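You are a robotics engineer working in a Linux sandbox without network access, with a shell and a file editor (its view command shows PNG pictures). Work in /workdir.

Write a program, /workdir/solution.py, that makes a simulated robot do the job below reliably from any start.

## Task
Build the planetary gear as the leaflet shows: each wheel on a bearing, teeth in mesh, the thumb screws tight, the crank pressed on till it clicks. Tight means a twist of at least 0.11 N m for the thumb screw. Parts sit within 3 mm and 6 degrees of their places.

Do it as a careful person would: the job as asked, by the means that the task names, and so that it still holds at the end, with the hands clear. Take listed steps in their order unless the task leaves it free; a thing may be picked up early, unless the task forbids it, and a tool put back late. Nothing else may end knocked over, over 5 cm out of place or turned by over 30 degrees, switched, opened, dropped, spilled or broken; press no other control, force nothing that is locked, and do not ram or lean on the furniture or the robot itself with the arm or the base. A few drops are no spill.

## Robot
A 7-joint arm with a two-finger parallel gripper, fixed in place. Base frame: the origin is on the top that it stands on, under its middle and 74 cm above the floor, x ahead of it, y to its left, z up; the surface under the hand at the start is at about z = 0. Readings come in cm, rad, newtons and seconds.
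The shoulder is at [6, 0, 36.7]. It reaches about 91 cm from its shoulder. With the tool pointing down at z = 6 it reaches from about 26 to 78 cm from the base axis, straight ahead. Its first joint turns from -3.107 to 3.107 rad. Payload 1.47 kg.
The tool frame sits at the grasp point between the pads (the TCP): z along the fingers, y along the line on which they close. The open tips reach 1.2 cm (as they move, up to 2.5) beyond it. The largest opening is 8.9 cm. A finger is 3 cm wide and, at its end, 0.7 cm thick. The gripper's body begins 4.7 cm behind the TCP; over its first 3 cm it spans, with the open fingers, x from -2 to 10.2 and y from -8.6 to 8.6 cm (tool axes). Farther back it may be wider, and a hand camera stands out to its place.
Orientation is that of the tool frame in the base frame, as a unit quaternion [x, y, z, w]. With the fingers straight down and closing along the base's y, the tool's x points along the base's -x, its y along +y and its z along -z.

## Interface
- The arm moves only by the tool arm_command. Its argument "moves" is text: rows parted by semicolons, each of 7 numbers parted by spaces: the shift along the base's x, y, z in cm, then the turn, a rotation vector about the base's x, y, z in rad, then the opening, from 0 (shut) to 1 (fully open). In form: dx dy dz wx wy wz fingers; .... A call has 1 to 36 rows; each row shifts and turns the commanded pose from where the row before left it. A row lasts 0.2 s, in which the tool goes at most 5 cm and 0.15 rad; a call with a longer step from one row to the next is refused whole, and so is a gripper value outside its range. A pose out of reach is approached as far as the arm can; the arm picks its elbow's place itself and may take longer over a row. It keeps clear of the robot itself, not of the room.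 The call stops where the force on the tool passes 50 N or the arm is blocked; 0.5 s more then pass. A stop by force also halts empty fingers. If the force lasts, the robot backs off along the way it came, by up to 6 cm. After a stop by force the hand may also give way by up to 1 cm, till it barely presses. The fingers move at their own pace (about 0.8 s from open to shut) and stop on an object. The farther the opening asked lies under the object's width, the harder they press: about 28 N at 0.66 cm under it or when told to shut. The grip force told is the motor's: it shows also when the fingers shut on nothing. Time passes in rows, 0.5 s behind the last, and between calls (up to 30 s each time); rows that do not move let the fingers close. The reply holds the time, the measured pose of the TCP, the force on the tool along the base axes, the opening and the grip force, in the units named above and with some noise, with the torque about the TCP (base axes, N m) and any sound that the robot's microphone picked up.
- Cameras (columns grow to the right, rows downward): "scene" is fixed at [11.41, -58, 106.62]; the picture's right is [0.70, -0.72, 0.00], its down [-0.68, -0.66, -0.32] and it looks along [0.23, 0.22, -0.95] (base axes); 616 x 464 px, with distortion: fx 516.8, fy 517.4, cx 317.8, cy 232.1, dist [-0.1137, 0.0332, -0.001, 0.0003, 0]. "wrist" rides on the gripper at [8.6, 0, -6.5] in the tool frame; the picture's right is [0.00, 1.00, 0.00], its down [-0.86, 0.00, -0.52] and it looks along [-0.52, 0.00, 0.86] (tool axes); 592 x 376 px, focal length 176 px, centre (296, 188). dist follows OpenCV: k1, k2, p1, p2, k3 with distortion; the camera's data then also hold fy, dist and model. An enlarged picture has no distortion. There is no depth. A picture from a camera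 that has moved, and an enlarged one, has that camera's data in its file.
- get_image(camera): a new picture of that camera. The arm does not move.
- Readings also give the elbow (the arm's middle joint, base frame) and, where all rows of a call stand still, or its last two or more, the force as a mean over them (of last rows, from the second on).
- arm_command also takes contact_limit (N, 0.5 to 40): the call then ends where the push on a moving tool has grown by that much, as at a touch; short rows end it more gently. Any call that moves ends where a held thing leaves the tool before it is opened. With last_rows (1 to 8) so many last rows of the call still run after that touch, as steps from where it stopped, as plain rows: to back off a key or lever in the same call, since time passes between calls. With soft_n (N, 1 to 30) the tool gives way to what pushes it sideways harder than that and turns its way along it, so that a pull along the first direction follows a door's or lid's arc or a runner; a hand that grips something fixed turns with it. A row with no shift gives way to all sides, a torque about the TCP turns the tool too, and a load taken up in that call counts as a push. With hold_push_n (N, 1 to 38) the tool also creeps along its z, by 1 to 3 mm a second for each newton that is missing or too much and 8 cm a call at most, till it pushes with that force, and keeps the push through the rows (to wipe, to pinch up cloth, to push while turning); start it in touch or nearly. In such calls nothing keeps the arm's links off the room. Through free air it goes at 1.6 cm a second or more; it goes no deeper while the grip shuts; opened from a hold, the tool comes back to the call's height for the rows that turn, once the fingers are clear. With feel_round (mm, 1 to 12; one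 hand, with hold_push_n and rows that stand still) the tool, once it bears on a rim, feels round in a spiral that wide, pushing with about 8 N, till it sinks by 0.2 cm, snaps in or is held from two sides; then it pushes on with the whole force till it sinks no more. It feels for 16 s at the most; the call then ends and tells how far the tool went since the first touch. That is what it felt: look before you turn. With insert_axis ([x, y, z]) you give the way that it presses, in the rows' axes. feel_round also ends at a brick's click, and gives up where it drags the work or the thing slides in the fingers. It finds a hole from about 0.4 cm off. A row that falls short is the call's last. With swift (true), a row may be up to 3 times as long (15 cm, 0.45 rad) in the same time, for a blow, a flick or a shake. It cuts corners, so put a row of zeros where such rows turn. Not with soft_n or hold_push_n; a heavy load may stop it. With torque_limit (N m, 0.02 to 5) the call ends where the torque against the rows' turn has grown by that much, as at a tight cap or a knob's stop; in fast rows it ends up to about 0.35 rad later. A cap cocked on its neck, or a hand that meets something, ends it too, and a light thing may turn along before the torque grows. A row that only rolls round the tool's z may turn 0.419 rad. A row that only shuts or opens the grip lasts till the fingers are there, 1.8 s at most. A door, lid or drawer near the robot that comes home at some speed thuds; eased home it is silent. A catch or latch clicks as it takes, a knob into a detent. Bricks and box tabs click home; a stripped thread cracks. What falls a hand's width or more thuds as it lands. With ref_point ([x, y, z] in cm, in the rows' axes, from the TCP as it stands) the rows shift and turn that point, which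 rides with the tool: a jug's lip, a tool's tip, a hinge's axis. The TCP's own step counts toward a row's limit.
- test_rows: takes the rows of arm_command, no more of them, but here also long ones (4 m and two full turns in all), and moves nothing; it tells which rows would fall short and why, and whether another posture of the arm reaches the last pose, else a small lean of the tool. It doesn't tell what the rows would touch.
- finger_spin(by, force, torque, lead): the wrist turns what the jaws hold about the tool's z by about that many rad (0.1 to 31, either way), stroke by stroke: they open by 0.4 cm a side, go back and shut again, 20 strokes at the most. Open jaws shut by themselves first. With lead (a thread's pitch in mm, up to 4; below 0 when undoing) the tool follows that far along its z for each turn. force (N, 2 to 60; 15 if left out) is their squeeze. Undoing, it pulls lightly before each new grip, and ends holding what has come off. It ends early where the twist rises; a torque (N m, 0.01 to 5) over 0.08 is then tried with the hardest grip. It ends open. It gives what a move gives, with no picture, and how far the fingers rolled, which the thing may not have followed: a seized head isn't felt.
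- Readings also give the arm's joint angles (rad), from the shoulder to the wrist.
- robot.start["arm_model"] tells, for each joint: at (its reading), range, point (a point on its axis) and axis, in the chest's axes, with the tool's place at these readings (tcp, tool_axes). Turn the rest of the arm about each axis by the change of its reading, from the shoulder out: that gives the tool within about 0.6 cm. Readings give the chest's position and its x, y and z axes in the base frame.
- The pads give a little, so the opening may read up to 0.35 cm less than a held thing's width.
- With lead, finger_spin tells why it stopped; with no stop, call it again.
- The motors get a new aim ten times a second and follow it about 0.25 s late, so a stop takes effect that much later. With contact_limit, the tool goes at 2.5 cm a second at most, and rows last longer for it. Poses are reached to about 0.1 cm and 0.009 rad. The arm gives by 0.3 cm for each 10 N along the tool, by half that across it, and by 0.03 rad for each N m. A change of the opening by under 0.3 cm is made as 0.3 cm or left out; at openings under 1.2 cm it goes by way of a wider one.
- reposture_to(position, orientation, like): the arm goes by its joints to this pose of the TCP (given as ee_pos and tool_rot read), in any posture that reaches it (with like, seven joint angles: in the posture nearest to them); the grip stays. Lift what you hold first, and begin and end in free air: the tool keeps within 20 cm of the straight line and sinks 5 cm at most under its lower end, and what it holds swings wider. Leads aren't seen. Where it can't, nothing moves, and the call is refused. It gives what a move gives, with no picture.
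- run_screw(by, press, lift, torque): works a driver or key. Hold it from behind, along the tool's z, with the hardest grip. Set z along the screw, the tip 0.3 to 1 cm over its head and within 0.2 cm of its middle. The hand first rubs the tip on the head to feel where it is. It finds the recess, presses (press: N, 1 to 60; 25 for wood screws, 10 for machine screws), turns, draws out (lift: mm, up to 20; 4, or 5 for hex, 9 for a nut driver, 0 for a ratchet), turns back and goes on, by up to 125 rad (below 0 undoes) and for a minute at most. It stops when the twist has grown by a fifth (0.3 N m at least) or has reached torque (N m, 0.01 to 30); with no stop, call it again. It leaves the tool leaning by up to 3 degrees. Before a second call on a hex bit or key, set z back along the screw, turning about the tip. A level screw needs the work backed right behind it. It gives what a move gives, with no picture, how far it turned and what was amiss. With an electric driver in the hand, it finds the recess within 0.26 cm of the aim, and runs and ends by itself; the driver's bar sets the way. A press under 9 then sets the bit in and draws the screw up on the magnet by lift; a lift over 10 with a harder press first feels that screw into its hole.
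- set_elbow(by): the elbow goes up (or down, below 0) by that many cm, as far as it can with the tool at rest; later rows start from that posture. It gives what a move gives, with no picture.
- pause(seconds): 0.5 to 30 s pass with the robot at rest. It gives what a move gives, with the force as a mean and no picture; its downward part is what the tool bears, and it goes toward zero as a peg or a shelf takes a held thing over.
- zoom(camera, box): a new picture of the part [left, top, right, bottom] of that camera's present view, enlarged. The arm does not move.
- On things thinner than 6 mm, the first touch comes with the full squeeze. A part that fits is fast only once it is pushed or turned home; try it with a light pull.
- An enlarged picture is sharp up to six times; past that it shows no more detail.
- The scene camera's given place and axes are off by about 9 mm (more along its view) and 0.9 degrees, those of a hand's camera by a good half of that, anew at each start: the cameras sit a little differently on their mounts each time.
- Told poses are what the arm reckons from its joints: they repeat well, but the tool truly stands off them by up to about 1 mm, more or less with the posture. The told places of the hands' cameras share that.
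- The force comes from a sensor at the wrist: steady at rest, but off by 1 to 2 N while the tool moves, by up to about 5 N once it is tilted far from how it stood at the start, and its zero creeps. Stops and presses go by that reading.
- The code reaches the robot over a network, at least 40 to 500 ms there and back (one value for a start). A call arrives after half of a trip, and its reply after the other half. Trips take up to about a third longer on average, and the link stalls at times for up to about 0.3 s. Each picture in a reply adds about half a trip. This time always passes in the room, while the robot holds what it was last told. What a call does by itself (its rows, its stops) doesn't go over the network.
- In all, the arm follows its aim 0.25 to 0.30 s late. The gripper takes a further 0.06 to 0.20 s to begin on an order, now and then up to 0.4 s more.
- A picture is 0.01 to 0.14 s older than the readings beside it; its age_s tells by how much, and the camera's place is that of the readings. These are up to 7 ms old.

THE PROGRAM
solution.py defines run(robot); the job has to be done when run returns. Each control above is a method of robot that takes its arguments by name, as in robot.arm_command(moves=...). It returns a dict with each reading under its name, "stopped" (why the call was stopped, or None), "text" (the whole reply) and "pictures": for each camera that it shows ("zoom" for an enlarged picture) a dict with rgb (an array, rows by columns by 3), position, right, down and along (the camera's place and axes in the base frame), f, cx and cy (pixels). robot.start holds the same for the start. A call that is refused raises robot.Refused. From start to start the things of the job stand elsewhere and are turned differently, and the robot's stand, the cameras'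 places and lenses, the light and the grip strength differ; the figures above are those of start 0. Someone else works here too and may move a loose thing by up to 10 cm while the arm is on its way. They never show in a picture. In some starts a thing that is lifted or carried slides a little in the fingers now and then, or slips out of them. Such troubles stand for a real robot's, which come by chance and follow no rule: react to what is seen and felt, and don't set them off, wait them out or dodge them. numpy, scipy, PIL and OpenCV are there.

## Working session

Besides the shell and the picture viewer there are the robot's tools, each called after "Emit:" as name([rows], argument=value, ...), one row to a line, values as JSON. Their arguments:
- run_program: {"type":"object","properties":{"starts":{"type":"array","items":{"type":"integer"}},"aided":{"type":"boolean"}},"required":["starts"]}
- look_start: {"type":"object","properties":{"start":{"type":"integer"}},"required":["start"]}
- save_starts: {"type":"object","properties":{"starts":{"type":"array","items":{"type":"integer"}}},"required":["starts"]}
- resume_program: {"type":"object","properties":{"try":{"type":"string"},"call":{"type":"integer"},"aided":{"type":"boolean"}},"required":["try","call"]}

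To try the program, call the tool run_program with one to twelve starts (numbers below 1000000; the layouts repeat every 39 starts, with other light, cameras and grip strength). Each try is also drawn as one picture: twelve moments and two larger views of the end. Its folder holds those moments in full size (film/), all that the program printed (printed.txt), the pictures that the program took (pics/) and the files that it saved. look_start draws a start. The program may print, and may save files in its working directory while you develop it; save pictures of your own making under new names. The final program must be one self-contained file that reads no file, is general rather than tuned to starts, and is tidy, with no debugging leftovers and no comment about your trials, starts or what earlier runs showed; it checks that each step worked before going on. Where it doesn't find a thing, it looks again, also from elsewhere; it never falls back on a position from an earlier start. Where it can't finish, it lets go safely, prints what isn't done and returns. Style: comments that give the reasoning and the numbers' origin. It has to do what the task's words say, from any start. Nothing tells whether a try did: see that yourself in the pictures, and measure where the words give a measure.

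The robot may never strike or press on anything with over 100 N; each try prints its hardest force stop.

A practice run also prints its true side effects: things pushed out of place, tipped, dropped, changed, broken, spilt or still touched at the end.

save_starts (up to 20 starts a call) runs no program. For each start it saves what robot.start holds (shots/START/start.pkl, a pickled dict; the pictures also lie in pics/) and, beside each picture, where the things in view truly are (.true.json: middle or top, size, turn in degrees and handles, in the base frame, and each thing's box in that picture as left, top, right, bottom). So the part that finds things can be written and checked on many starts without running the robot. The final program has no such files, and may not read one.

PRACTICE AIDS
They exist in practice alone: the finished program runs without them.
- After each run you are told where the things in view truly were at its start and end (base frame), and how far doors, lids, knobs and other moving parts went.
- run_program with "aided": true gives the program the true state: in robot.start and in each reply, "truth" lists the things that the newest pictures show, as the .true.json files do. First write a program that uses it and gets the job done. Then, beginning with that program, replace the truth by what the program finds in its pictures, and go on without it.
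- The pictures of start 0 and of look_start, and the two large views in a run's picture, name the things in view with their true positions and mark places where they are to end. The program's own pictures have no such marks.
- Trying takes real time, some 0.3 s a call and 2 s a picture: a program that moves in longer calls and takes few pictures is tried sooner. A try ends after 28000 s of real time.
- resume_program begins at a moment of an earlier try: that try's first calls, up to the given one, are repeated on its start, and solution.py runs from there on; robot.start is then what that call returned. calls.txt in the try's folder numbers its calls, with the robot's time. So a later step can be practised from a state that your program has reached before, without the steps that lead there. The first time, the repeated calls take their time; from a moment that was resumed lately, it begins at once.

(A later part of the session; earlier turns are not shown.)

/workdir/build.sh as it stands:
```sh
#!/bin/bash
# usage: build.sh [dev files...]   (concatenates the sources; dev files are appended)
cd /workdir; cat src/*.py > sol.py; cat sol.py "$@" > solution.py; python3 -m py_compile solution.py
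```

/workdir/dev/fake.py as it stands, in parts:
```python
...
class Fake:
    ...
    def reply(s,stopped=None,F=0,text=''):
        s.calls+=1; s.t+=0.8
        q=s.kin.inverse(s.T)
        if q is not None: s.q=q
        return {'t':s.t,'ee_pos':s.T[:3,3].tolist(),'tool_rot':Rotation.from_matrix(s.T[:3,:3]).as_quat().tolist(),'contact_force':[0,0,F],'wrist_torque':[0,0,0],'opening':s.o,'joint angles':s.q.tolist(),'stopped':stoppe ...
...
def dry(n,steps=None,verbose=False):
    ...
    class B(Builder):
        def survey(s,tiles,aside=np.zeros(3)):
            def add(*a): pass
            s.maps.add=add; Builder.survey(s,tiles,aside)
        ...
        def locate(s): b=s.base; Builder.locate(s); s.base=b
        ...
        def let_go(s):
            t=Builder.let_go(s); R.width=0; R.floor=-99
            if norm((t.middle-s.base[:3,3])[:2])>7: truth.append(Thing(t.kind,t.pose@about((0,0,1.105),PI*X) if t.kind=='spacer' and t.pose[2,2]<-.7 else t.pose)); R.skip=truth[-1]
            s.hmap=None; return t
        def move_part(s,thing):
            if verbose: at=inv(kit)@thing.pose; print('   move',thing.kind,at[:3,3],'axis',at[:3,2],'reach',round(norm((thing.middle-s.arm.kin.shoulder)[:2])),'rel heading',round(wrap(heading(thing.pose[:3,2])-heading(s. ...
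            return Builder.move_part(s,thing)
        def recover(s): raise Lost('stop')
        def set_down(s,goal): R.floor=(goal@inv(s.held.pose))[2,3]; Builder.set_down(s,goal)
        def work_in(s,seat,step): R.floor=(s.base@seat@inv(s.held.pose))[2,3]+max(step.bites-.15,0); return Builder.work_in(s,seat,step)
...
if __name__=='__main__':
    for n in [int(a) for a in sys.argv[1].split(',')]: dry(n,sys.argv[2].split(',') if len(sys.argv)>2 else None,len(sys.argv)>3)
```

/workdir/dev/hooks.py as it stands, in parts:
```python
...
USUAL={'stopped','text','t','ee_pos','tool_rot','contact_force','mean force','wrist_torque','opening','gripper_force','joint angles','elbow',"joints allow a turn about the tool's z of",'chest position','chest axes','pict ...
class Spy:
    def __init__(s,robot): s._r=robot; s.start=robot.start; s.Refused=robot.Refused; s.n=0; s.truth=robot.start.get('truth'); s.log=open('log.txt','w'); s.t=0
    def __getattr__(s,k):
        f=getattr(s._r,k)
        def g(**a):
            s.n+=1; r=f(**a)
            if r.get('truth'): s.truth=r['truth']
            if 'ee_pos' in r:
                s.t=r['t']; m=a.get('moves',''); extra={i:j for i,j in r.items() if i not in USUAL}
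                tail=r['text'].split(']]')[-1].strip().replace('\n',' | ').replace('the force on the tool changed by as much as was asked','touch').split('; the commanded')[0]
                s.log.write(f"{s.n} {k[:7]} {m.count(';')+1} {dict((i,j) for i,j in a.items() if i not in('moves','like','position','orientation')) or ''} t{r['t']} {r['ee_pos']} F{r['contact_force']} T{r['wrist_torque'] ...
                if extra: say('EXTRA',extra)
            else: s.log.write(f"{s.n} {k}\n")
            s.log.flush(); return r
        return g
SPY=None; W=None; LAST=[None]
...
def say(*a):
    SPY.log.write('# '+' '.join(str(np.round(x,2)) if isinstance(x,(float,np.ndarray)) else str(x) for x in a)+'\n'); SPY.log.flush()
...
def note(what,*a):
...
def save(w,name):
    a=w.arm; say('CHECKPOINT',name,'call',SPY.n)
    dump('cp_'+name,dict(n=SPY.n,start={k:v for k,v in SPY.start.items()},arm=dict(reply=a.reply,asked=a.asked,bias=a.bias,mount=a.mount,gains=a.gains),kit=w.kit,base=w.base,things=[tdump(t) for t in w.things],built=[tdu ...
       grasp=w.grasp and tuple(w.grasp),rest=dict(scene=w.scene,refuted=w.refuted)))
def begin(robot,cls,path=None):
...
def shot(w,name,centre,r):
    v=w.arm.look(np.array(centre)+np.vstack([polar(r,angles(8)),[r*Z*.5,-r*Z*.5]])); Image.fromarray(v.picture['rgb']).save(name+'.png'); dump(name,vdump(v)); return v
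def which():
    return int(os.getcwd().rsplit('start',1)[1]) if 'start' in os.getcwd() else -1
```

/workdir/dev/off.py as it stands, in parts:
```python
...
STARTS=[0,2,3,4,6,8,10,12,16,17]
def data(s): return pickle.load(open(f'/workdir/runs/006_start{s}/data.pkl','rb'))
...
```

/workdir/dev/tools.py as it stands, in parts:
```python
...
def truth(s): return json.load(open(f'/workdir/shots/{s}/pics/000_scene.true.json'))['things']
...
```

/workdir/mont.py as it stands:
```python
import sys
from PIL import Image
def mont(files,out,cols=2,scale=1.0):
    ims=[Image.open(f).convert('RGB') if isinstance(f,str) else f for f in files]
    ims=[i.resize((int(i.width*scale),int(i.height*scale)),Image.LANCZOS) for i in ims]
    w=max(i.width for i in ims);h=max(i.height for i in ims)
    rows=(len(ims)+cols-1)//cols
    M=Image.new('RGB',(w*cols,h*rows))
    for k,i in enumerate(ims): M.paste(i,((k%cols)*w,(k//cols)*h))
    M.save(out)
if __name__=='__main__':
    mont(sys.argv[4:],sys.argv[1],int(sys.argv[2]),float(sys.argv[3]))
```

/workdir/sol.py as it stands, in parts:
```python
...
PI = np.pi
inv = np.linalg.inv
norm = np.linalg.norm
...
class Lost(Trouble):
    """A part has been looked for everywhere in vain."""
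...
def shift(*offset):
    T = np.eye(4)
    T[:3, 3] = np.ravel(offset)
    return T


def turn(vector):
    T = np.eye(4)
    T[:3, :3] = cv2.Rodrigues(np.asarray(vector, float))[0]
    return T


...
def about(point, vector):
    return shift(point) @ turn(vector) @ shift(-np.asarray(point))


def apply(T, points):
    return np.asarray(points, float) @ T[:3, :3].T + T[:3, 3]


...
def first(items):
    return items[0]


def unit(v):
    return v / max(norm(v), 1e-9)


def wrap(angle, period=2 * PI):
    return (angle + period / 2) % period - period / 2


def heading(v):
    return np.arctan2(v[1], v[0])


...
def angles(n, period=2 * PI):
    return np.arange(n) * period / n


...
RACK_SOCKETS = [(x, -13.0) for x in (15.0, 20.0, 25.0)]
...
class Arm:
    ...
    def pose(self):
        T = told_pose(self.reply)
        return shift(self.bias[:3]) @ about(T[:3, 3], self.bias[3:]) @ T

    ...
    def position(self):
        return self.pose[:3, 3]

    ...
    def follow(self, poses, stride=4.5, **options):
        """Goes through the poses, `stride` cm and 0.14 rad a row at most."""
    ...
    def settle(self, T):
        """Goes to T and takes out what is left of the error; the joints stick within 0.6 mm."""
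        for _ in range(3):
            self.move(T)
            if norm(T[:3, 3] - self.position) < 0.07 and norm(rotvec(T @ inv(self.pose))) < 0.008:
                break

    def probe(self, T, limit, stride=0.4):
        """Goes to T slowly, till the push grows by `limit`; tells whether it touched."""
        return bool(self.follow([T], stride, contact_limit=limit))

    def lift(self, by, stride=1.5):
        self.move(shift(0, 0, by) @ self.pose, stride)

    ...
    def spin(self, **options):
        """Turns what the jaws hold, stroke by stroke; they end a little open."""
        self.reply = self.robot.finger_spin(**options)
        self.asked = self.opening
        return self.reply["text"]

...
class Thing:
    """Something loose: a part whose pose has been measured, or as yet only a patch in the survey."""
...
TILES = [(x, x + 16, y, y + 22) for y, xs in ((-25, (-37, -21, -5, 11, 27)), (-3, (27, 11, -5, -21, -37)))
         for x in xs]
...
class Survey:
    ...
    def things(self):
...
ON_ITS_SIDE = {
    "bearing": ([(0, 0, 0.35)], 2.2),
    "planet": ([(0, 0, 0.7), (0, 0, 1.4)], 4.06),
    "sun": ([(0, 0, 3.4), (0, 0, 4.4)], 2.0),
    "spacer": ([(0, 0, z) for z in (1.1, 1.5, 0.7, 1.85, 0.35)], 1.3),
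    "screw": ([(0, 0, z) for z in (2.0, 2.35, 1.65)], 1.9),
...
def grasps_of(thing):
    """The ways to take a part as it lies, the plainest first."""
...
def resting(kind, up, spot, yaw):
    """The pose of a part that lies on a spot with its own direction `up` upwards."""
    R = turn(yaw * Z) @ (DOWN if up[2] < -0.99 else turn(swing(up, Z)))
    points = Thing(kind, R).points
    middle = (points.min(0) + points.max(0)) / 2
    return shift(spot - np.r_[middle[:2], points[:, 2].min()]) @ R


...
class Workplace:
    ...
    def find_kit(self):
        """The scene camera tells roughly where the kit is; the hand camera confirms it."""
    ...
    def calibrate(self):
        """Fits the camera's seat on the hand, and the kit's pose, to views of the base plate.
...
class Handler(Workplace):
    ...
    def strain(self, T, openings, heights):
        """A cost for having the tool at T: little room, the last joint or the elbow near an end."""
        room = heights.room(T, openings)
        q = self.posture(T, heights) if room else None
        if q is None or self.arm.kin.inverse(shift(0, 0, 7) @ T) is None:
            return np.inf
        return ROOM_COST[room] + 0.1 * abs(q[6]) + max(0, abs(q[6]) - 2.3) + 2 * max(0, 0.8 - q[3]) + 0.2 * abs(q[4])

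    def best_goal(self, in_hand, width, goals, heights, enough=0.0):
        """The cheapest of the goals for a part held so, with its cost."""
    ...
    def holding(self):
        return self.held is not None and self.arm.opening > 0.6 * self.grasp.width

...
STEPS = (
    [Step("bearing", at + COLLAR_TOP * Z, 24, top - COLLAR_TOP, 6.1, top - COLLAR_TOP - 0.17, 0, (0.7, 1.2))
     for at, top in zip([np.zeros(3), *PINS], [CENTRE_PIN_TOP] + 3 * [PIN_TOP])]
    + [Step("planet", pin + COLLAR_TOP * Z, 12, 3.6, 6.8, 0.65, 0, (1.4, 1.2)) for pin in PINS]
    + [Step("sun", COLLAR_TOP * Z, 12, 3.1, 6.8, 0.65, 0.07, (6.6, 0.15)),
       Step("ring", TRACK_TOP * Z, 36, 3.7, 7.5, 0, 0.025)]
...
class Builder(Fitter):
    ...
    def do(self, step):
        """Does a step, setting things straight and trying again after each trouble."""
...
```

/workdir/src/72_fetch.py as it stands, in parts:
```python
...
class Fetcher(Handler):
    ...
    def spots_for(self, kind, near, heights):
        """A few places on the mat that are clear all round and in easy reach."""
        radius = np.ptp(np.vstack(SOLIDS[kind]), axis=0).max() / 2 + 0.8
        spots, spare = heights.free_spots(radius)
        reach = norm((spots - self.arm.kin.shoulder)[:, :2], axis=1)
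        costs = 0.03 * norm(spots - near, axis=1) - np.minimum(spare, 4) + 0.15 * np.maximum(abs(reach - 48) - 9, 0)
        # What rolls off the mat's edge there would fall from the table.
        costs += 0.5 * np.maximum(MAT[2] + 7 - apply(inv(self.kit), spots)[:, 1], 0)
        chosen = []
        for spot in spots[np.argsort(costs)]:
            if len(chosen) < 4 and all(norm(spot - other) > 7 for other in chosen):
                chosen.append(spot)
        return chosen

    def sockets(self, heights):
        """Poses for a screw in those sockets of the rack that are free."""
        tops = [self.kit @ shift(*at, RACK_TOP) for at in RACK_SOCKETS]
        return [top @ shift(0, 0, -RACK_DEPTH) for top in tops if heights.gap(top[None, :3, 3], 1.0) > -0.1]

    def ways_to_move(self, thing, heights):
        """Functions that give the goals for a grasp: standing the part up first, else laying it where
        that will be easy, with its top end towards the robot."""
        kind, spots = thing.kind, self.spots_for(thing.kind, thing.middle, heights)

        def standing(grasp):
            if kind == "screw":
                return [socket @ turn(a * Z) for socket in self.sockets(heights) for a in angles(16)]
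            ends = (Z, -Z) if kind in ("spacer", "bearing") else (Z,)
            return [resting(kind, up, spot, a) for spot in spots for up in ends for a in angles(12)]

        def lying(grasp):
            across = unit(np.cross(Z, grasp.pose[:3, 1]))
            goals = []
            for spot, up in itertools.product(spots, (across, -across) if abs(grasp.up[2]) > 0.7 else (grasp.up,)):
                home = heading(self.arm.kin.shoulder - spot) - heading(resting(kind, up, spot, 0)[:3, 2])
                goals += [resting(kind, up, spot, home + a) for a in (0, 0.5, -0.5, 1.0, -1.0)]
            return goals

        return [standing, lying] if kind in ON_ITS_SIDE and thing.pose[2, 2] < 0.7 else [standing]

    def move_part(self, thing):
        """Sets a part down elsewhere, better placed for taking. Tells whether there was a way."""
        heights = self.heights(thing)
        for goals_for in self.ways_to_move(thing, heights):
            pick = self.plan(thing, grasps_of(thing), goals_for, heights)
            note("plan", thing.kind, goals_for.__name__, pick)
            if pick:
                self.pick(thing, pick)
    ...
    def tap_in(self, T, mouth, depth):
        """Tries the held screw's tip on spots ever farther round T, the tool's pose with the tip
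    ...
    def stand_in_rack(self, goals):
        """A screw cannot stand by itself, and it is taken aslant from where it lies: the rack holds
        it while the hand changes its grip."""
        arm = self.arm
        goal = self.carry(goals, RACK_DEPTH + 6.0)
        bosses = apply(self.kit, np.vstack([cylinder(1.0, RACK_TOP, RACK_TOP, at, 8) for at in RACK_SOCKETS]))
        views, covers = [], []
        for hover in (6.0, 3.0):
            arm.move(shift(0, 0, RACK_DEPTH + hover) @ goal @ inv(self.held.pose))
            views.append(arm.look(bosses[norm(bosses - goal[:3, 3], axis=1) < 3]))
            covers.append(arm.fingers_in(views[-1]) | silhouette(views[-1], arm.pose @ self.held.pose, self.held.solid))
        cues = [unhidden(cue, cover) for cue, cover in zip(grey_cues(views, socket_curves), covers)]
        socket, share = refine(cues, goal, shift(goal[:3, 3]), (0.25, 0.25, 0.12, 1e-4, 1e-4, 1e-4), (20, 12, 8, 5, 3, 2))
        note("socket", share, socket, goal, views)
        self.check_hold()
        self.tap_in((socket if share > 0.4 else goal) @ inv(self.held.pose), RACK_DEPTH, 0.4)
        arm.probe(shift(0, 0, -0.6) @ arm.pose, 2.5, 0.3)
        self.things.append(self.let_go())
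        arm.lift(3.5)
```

```bash
cd /workdir; python3 - <<'E'
p='dev/fake.py'; s=open(p).read()
s=s.replace("if norm((t.middle-s.base[:3,3])[:2])>7: truth.append(Thing(t.kind,t.pose)); R.skip=truth[-1]",
"if norm((t.middle-s.base[:3,3])[:2])>7: truth.append(Thing(t.kind,t.pose@about((0,0,1.105),PI*X) if t.kind=='spacer' and t.pose[2,2]<-.7 else t.pose)); R.skip=truth[-1]")
s=s.replace("        def set_down(s,goal):","""        def move_part(s,thing):
            if verbose: at=inv(kit)@thing.pose; print('   move',thing.kind,at[:3,3],'axis',at[:3,2],'reach',round(norm((thing.middle-s.arm.kin.shoulder)[:2])),'rel heading',round(wrap(heading(thing.pose[:3,2])-heading(s.arm.kin.shoulder-thing.middle)),2))
            return Builder.move_part(s,thing)
        def recover(s): raise Lost('stop')
        def set_down(s,goal):""")
s=s.replace("if len(sys.argv)>2 else None)","if len(sys.argv)>2 else None,len(sys.argv)>3)")
open(p,'w').write(s)
E
python3 dev/fake.py 3 screw v 2>&1 | grep -v "direct None" | head -14;  python3 dev/fake.py 4 spacer v 2>&1 | grep -v "direct None" | head -12; python3 -c "
import sys; sys.path.insert(0,'dev')
from off import *
for s in STARTS: k=data(s)['kit']; print(s,k[:2,3],round(np.degrees(heading(k[:3,0]))),'shoulder in kit',apply(inv(k),(6,0,0))[:2],'rack reach',[round(norm(apply(k,(*a,0))[:2]-(6,0))) for a in RACK_SOCKETS])"
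```

```text
   move screw [9.581 8.322 1.74 ] axis [ 0.994 -0.108  0.   ] reach 53 rel heading 3.02
   plan screw standing None
   plan screw lying (np.float64(0.56), 3.1, 0.0)
   move screw [13.974  9.263  1.75 ] axis [-0.527 -0.85  -0.   ] reach 56 rel heading 1.0
   plan screw standing None
   plan screw lying (np.float64(0.56), 3.1, 0.0)
   move screw [12.297 -0.266  1.75 ] axis [-0.991  0.132 -0.   ] reach 54 rel heading -0.0
   plan screw standing None
   plan screw lying (np.float64(0.56), 3.1, 0.0)
   move screw [12.297 -0.266  1.75 ] axis [-0.991  0.132 -0.   ] reach 54 rel heading -0.0
   plan screw standing None
   plan screw lying (np.float64(0.56), 3.1, 0.0)
   move screw [12.297 -0.266  1.75 ] axis [-0.991  0.132 -0.   ] reach 54 rel heading -0.0
   plan screw standing None
   plan spacer direct (0.0, 2.5, 0.0)
   plan spacer direct (0.0, 2.5, 0.0)
   move spacer [ 10.086 -22.18    0.574] axis [-0.005  1.     0.   ] reach 61 rel heading -1.1
   plan spacer standing None
   plan spacer lying (np.float64(1.22), 2.5, 0.26)
   move spacer [ -6.01  -12.49    1.454] axis [-0.896  0.443  0.   ] reach 41 rel heading 0.0
   plan spacer standing None
   plan spacer lying (np.float64(0.56), 2.5, 0.0)
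   move spacer [16.102  1.919  1.454] axis [-0.997  0.074  0.   ] reach 59 rel heading 0.0
   plan spacer standing None
   plan spacer lying (np.float64(0.56), 2.5, 0.0)
   move spacer [16.102  1.919  1.454] axis [-0.997  0.074  0.   ] reach 59 rel heading 0.0
0 [ 39.901 -28.831] -45 shoulder in kit [-44.357  -3.602] rack reach [60, 65, 70]
2 [ 32.702 -35.762] -45 shoulder in kit [-44.171   6.388] rack reach [62, 67, 72]
3 [48.553 -7.152] 0 shoulder in kit [-42.556   7.135] rack reach [61, 66, 70]
4 [ 32.631 -35.771] -45 shoulder in kit [-44.138   6.374] rack reach [62, 67, 72]
6 [48.422 -2.169] 0 shoulder in kit [-42.417   2.253] rack reach [59, 64, 69]
8 [43.445 -2.068] 0 shoulder in kit [-37.443   2.098] rack reach [55, 59, 64]
10 [48.581 -7.107] 0 shoulder in kit [-42.552   7.28 ] rack reach [61, 66, 71]
12 [12.22  48.374] 90 shoulder in kit [-48.365   6.296] rack reach [66, 71, 76]
16 [48.411  2.752] 0 shoulder in kit [-42.417  -2.662] rack reach [58, 63, 68]
17 [ 32.826 -35.788] -45 shoulder in kit [-44.273   6.349] rack reach [62, 67, 72]
```

```bash
cd /workdir; python3 - <<'E'
p='src/72_fetch.py'; s=open(p).read()
a=s.index('    def ways_to_move'); b=s.index('    def move_part')
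s=s[:a]+'''    def ways_to_move(self, thing, heights):
        """Functions that give the goals for a grasp: standing the part up, else laying it where it
        can be stood up from. The hand leans by some 60 degrees for that, and needs a bare lane."""
        kind, spots = thing.kind, self.spots_for(thing.kind, thing.middle, heights)
        ends = (Z, -Z) if kind in ("spacer", "bearing") else (Z,)
        stands = [resting(kind, up, spot, a) for spot in spots[:6] for up in ends for a in angles(12)]
        if kind == "screw":
            stands = [socket @ turn(a * Z) for socket in self.sockets(heights) for a in angles(16)]

        @functools.lru_cache(maxsize=None)
        def layings(*up):
            poses = [resting(kind, np.array(up), spot, a) for spot in spots for a in angles(12)]
            steep = (grasp for grasp in grasps_of(Thing(kind, poses[0]))
                     if self.best_goal(inv(grasp.pose), grasp.width, stands, heights, np.inf)[1] is not None)
            steep = list(itertools.islice(steep, 6))
            good = (T for T in poses if any(self.strain(T @ g.pose, (g.width + 1.2,), heights) < 2 for g in steep))
            return list(itertools.islice(good, 16))

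        def standing(grasp):
            return stands

        def lying(grasp):
            across = unit(np.cross(Z, grasp.pose[:3, 1]))
            return layings(*across) + layings(*-across) if abs(grasp.up[2]) > 0.7 else layings(*grasp.up)

        return [standing, lying] if spots and kind in ON_ITS_SIDE and thing.pose[2, 2] < 0.7 else [standing]

'''+s[b:]
s=s.replace("if len(chosen) < 4 and all(norm(spot - other) > 7 for other in chosen):","if len(chosen) < 14 and all(norm(spot - other) > 6 for other in chosen):")
s=s.replace('"""A few places on the mat that are clear all round and in easy reach."""','"""Places on the mat that are clear all round, the roomiest in easy reach first."""')
open(p,'w').write(s)
E
./build.sh; (python3 dev/fake.py 2,3,4,6,8 spacer,screw,crank v > /tmp/f1.txt 2>&1 &  python3 dev/fake.py 0,10,12,16,17 spacer,screw,crank v > /tmp/f2.txt 2>&1; wait); cat /tmp/f1.txt /tmp/f2.txt | grep -v "direct" | sed 's/np.float64//; s/  */ /g' | cut -c1-200 | head -150
```

```text
 move spacer [ 31.885 -10.164 0.001] axis [-0. 0. 1.] reach 78 rel heading 0.15
 plan spacer standing (1.05, 1.9, 0.34)
 move screw [ 29.275 -12.487 1.756] axis [ 0.813 -0.583 0. ] reach 77 rel heading 2.78
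 plan screw standing None
 plan screw lying ((1.08), 3.1, 0.5)
 move screw [21.231 1.57 1.75 ] axis [-0.258 -0.966 0. ] reach 65 rel heading 1.41
 plan screw standing ((1.47), 3.1, 0.79)
 move screw [23.901 -8.577 1.716] axis [0.925 0.38 0. ] reach 71 rel heading -2.54
 plan screw standing None
 plan screw lying None
 move screw [23.901 -8.577 1.716] axis [0.925 0.38 0. ] reach 71 rel heading -2.54
 plan screw standing None
 plan screw lying None
 move screw [30.202 -4.739 0.964] axis [ 0.989 -0.15 0. ] reach 77 rel heading 3.14
 plan screw standing None
 plan screw lying ((1.28), 3.1, 0.5)
 move screw [22.769 0.43 1.75 ] axis [ 0.258 0.966 -0. ] reach 67 rel heading -1.77
 plan screw standing ((1.28), 3.1, -0.5)
 goal 2.5098939546205212
 COLLISION screw14 -0.11 [ 23.068 -13. 3.401] 1.9 ['fetch', 'move_part', 'stand_in_rack', 'probe', 'follow', 'rows']
 move screw [23.901 -8.577 1.716] axis [0.925 0.38 0. ] reach 71 rel heading -2.54
 plan screw standing None
 plan screw lying None
 move screw [23.901 -8.577 1.716] axis [0.925 0.38 0. ] reach 71 rel heading -2.54
 plan screw standing None
 plan screw lying None
 move screw [23.901 -8.577 1.716] axis [0.925 0.38 0. ] reach 71 rel heading -2.54
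 plan screw standing None
 plan screw lying None
 move screw [23.901 -8.577 1.716] axis [0.925 0.38 0. ] reach 71 rel heading -2.54
 plan screw standing None
 plan screw lying None
 move screw [23.901 -8.577 1.716] axis [0.925 0.38 0. ] reach 71 rel heading -2.54
 plan screw standing None
 plan screw lying None
screw: the fingers cannot get at the screw
 TROUBLE the fingers cannot get at the screw
 FAILED screw15 stop
2 t 577 calls 217 pics 84 31 (sp,32,1) (sp,36,1) (sp,77,6) (sc,163,6) (sc,177,12)
 move spacer [ 25.877 -20.85 0.001] axis [0. 0. 1.] reach 74 rel heading -2.54
 plan spacer standing (0.6, 2.5, 0.2)
 move screw [9.581 8.322 1.74 ] axis [ 0.994 -0.108 0. ] reach 53 rel heading 3.02
 plan screw standing None
 plan screw lying ((0.56), 3.1, 0.0)
 move screw [-13.946 -6.727 1.75 ] axis [ 0.5 -0.866 0. ] reach 33 rel heading 2.57
 plan screw standing ((1.47), 3.1, 0.79)
 move screw [21.565 -4.8 1.752] axis [-0.71 0.705 0. ] reach 64 rel heading -0.61
 plan screw standing ((1.67), 3.1, 0.79)
 move screw [22.049 10.222 1.747] axis [0.029 1. 0. ] reach 65 rel heading -1.67
 plan screw standing None
 plan screw lying ((0.56), 3.1, 0.0)
 move screw [26.26 8.001 1.75 ] axis [-1. -0. 0.] reach 68 rel heading -0.01
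 plan screw standing ((1.47), 3.1, 0.79)
 move crank [ 11.198 -13.572 2.147] axis [-0.996 0.081 -0.025] reach 56 rel heading 0.34
 plan crank standing None
 plan crank lying ((0.56), 2.7, 0.0)
 move crank [24.318 10.928 2.099] axis [-0.842 -0.539 -0. ] reach 68 rel heading 0.56
 plan crank standing ((1.55), 2.7, 0.71)
3 t 775 calls 295 pics 95 30 (sp,68,2) (sp,38,1) (sp,40,0) (sc,165,8) (sc,129,3) (sc,162,5) (cr,141,3)
 move spacer [ 10.086 -22.18 0.574] axis [-0.005 1. 0. ] reach 61 rel heading -1.1
 plan spacer standing None
 plan spacer lying ((1.22), 2.5, 0.26)
 move spacer [28.098 -1.88 1.454] axis [-0.994 -0.108 0. ] reach 72 rel heading 0.23
 plan spacer standing ((2.91), 2.5, 0.79)
 move screw [ 15.045 -19.022 1.701] axis [-0.948 0.317 0. ] reach 63 rel heading 0.09
 plan screw standing ((1.47), 3.1, 0.79)
 move screw [15.952 -8.328 1.723] axis [-0.209 -0.978 0. ] reach 62 rel heading 1.63
 plan screw standing ((1.47), 3.1, 0.79)
 move screw [ 10.23 -12.819 1.688] axis [-0.998 0.063 0. ] reach 56 rel heading 0.28
 plan screw standing ((1.28), 3.1, -0.5)
 goal 2.511655493757369
 COLLISION screw15 -0.11 [ 23.068 -13. 3.401] 1.9 ['fetch', 'move_part', 'stand_in_rack', 'probe', 'follow', 'rows']
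 move crank [-23.814 -18.508 2.282] axis [ 0.063 -0.998 -0.017] reach 35 rel heading 2.47
 plan crank standing ((1.47), 2.7, 0.79)
4 t 717 calls 263 pics 89 30 (sp,37,1) (sp,42,1) (sp,113,32) (sc,129,3) (sc,132,3) (sc,137,5) (cr,96,2)
 move spacer [15.552 13.745 0.69 ] axis [ 0.007 1. -0. ] reach 59 rel heading -1.79
 plan spacer standing ((3.11), 2.5, 0.79)
 goal 1.395469888147781
 move screw [ 19.023 -15.457 1.745] axis [ 0.016 -1. 0. ] reach 64 rel heading 1.89
 plan screw standing None
 plan screw lying ((0.56), 3.1, 0.0)
 move screw [17.002 -0.74 1.75 ] axis [-0.002 -1. -0. ] reach 60 rel heading 1.64
 plan screw standing ((1.47), 3.1, 0.79)
 move screw [24.751 11.487 1.758] axis [ 0.439 -0.898 0. ] reach 69 rel heading 1.91
 plan screw standing None
 plan screw lying ((0.56), 3.1, 0.0)
 move screw [19.002 -0.74 1.75 ] axis [-0.002 -1. 0. ] reach 62 rel heading 1.64
 plan screw standing ((1.47), 3.1, 0.79)
 move screw [10.364 10.532 1.763] axis [ 0.804 -0.594 0. ] reach 54 rel heading 2.37
 plan screw standing None
 plan screw lying ((0.56), 3.1, 0.0)
 move screw [12.056 9.276 1.75 ] axis [ 0.498 -0.867 0. ] reach 56 rel heading 1.99
 plan screw standing ((1.47), 3.1, 0.79)
 move crank [ 4.433 -11.599 1.929] axis [-0.256 -0.966 0.012] reach 52 rel heading 1.63
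 plan crank standing ((2.12), 2.7, -0.5)
6 t 798 calls 293 pics 93 54 (sp,40,1) (sp,75,6) (sp,40,1) (sc,168,9) (sc,166,6) (sc,163,10) (cr,92,2)
 move screw [ 13.801 -16.482 1.735] axis [-0.078 0.997 0. ] reach 54 rel heading -1.17
 plan screw standing None
 plan screw lying ((1.48), 3.1, -0.5)
 move screw [13.74 2.001 1.75 ] axis [ 1. -0.001 0. ] reach 52 rel heading -3.14
 plan screw standing ((1.28), 3.1, -0.5)
 goal 2.7208113560616516
 COLLISION screw13 -0.11 [ 23.068 -13. 3.401] 1.9 ['fetch', 'move_part', 'stand_in_rack', 'probe', 'follow', 'rows']
 move screw [ 20.008 -18.954 0.975] axis [ 0.233 -0.972 0. ] reach 62 rel heading 2.17
 plan screw standing None
 plan screw lying ((2.12), 3.1, -0.5)
 move screw [19.945 0.725 1.75 ] axis [-0.499 0.866 -0. ] reach 56 rel heading -1.05
 plan screw standing ((1.47), 3.1, 0.79)
 move screw [ 2.721 11.65 1.716] axis [0.959 0.284 0. ] reach 43 rel heading -3.09
 plan screw standing None
 plan screw lying ((0.56), 3.1, 0.0)
 move screw [15.74 0.001 1.75 ] axis [ 1. -0.001 0. ] reach 54 rel heading -3.1
 plan screw standing ((1.28), 3.1, -0.5)
 goal 2.7206673033971827
 COLLISION screw15 -0.11 [ 23.068 -13. 3.401] 1.9 ['fetch', 'move_part', 'stand_in_rack', 'probe', 'follow', 'rows']
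 move crank [-6.984 11.851 1.892] axis [ 0.927 -0.375 -0.006] reach 35 rel heading 2.42
 plan crank standing None
 plan crank lying None
 move crank [-6.984 11.851 1.892] axis [ 0.927 -0.375 -0.006] reach 35 rel heading 2.42
 plan crank standing None
 plan crank lying None
 move ring [-19.522 4.06 0.796] axis [-0. 0. 1.] reach 18 rel heading -1.02
 plan ring standing (0.0, 2.8, 0.0)
 move crank [-6.984 11.851 1.892] axis [ 0.927 -0.375 -0.006] reach 35 rel heading 2.42
 plan crank standing None
 plan crank lying None
 move crank [-6.984 11.851 1.892] axis [ 0.927 -0.375 -0.006] reach 35 rel heading 2.42
 plan crank standing None
 plan crank lying None
crank: the fingers cannot get at the crank
 TROUBLE the fingers cannot get at the crank
 FAILED crank16 stop
8 t 720 calls 251 pics 85 46 (sp,41,1) (sp,42,2) (sp,33,1) (sc,179,9) (sc,165,8) (sc,163,6)
 move spacer [31.915 -4.005 -0.008] axis [-0. -0. 1.] reach 76 rel heading 0.78
 plan spacer standing (1.05, 2.5, 0.34)
 move spacer [ 32.362 -13.715 0.046] axis [-0. -0. 1.] reach 77 rel heading 0.39
 plan spacer standing (1.05, 2.5, 0.34)
 move screw [ -1.781 -16.99 1.764] axis [ 0.033 -0.999 0. ] reach 45 rel heading 1.94
 plan screw standing ((1.47), 3.1, 0.79)
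 move screw [21.188 -4.872 1.78 ] axis [-0.725 0.689 0. ] reach 65 rel heading -0.75
 plan screw standing ((1.47), 3.1, 0.79)
 move screw [ 1.622 -12.272 1.726] axis [ 0.983 -0.183 0. ] reach 48 rel heading 3.14
 plan screw standing None
 plan screw lying ((0.56), 3.1, 0.0)
 move screw [ 6.109 -14.891 1.75 ] axis [0.707 0.707 0. ] reach 52 rel heading -2.16
 plan screw standing ((1.47), 3.1, 0.79)
 move crank [ 14.779 -19.835 2.147] axis [ 0.627 -0.772 -0.103] reach 64 rel heading 2.51
 plan crank standing None
 plan crank lying ((0.56), 2.7, 0.0)
 move crank [ 5.418 -16.561 2.098] axis [ 0.978 -0.21 0. ] reach 52 rel heading 3.13
```

```bash
cd /workdir; grep -v "direct" /tmp/f2.txt | sed 's/np.float64//; s/  */ /g' | grep -E "FAILED|TROUBLE|COLLISION|^[0-9]|lying None" | cut -c1-200; grep -v direct /tmp/f2.txt | grep -B2 "lying None" | head -12
```

```text
 TROUBLE the crank could not be stood up
 FAILED crank16 stop
0 t 940 calls 391 pics 117 32 (sp,39,1) (sp,70,4) (sp,78,4) (sc,142,4) (sc,131,3) (sc,160,9)
 plan screw lying None
 plan screw lying None
 plan screw lying None
 plan screw lying None
 plan screw lying None
 plan screw lying None
 plan screw lying None
 plan screw lying None
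 TROUBLE the fingers cannot get at the screw
 FAILED screw15 stop
10 t 681 calls 254 pics 110 30 (sp,34,0) (sp,70,2) (sp,108,32) (sc,178,15) (sc,146,8)
 COLLISION spacer11 -1.24 [ 21.555 -18.909 8.396] 2.49972 ['fit', 'fetch', 'move_part', 'pick', 'grip', 'rows']
12 t 795 calls 307 pics 93 29 (sp,37,0) (sp,36,1) (sp,73,6) (sc,163,10) (sc,160,10) (sc,174,9) (cr,120,4)
16 t 719 calls 249 pics 81 47 (sp,53,1) (sp,43,1) (sp,38,1) (sc,138,5) (sc,167,9) (sc,135,3) (cr,97,2)
17 t 731 calls 278 pics 89 31 (sp,30,1) (sp,69,2) (sp,83,6) (sc,131,3) (sc,133,5) (sc,127,2) (cr,124,3)
   move screw [ 26.185 -22.871   0.95 ] axis [0.364 0.931 0.   ] reach 75 rel heading -1.55
   plan screw standing None
   plan screw lying None
   move screw [ 26.185 -22.871   0.95 ] axis [0.364 0.931 0.   ] reach 75 rel heading -1.55
   plan screw standing None
   plan screw lying None
--
   move screw [ 26.185 -22.871   0.95 ] axis [0.364 0.931 0.   ] reach 75 rel heading -1.55
   plan screw standing None
   plan screw lying None
   move screw [ 26.185 -22.871   0.95 ] axis [0.364 0.931 0.   ] reach 75 rel heading -1.55
   plan screw standing None
```

```bash
cd /workdir; python3 - <<'E'
p='src/72_fetch.py'; s=open(p).read()
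s=s.replace('''        arm.probe(shift(0, 0, -0.6) @ arm.pose, 2.5, 0.3)
        self.things.append''','''        arm.probe(shift(0, 0, -0.6) @ arm.pose, 2.5, 0.3)
        note("racked", apply(inv(self.kit), (arm.pose @ self.held.pose)[:3, 3]))
        self.things.append''')
open(p,'w').write(s)
p='dev/hooks.py'; s=open(p).read()
s=s.replace("            s.n+=1; r=f(**a)\n","            if s.t>CAP[0]: CAP[0]=1e9; raise Timeout()\n            s.n+=1; r=f(**a)\n")
s=s.replace("class Spy:","CAP=[1e9]\nclass Timeout(Exception): pass\nclass Spy:")
open(p,'w').write(s)
E
cat > dev/a1.py <<'E'
class Dev(Builder):
    def planets_heading(s):
        return Builder.planets_heading(s) if any(p.kind=='planet' for p in s.built) else 0.
    def screw_in(s,seat,step):
        arm=s.arm; T=s.base@seat@inv(s.held.pose); n=SPY.n
        try: s.tap_in(T,step.entry,0.15)
        except Trouble as e:
            say('NOHOLE',e)
            if not s.holding(): raise
            arm.lift(.4); arm.settle(shift(0,0,step.entry+.3)@T)
        arm.probe(shift(0,0,-1.0)@arm.pose,3,.3); say('tip at',apply(inv(s.base),(arm.pose@s.held.pose)[:3,3])-seat[:3,3]*[1,1,0])
        c=apply(s.base,seat[:3,3])+2*Z; shot(s,f'sc{n}_0',c,2); z0=arm.position[2]
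        s.held=None; s.built.append(Thing('screw',seat))
        for i in range(7):
            t0=SPY.t; text=arm.spin(by=6.3 if i<2 else 31,torque=.15,lead=.7)
            say('SPIN',i,round(SPY.t-t0),round(arm.position[2]-z0,2),repr(text[:120]),'...',repr(text.split(']]')[-1]),arm.reply['stopped'])
            shot(s,f'sc{n}_{i+1}',c,2)
            if i>1 and SPY.t-t0<12: break
        arm.lift(4.0); s.locate()
def run(robot):
    w=begin(robot,Dev); n=which(); print('start',n); CAP[0]=900
    idx={0:range(13),6:range(13),16:range(13),17:range(13),42:[0,7,16],45:[0,7,16],55:[0,7,16],43:[13,14,15],56:[13,14,15],
         39:[1,2,3,9,10,11,12,13,14],51:[1,2,3,9,10,11,12,13,14]}.get(n,range(13))
    try:
        w.find_kit(); w.calibrate(); w.survey(TILES)
        for i in idx:
            save(w,str(i)); w.do(STEPS[i]); shot(w,f'after{i}',apply(w.base,(0,0,5)),7); print(i,STEPS[i].kind,round(SPY.t),w.arm.clicks,end='; ')
    except Exception as e:
        print('END',repr(e),traceback.format_exc()[-500:] if not isinstance(e,(Trouble,Timeout)) else '')
    CAP[0]=1e9; w.arm.follow([shift(0,0,12)@w.arm.pose])
E
./build.sh dev/hooks.py dev/a1.py
```

```text
(no output)
```

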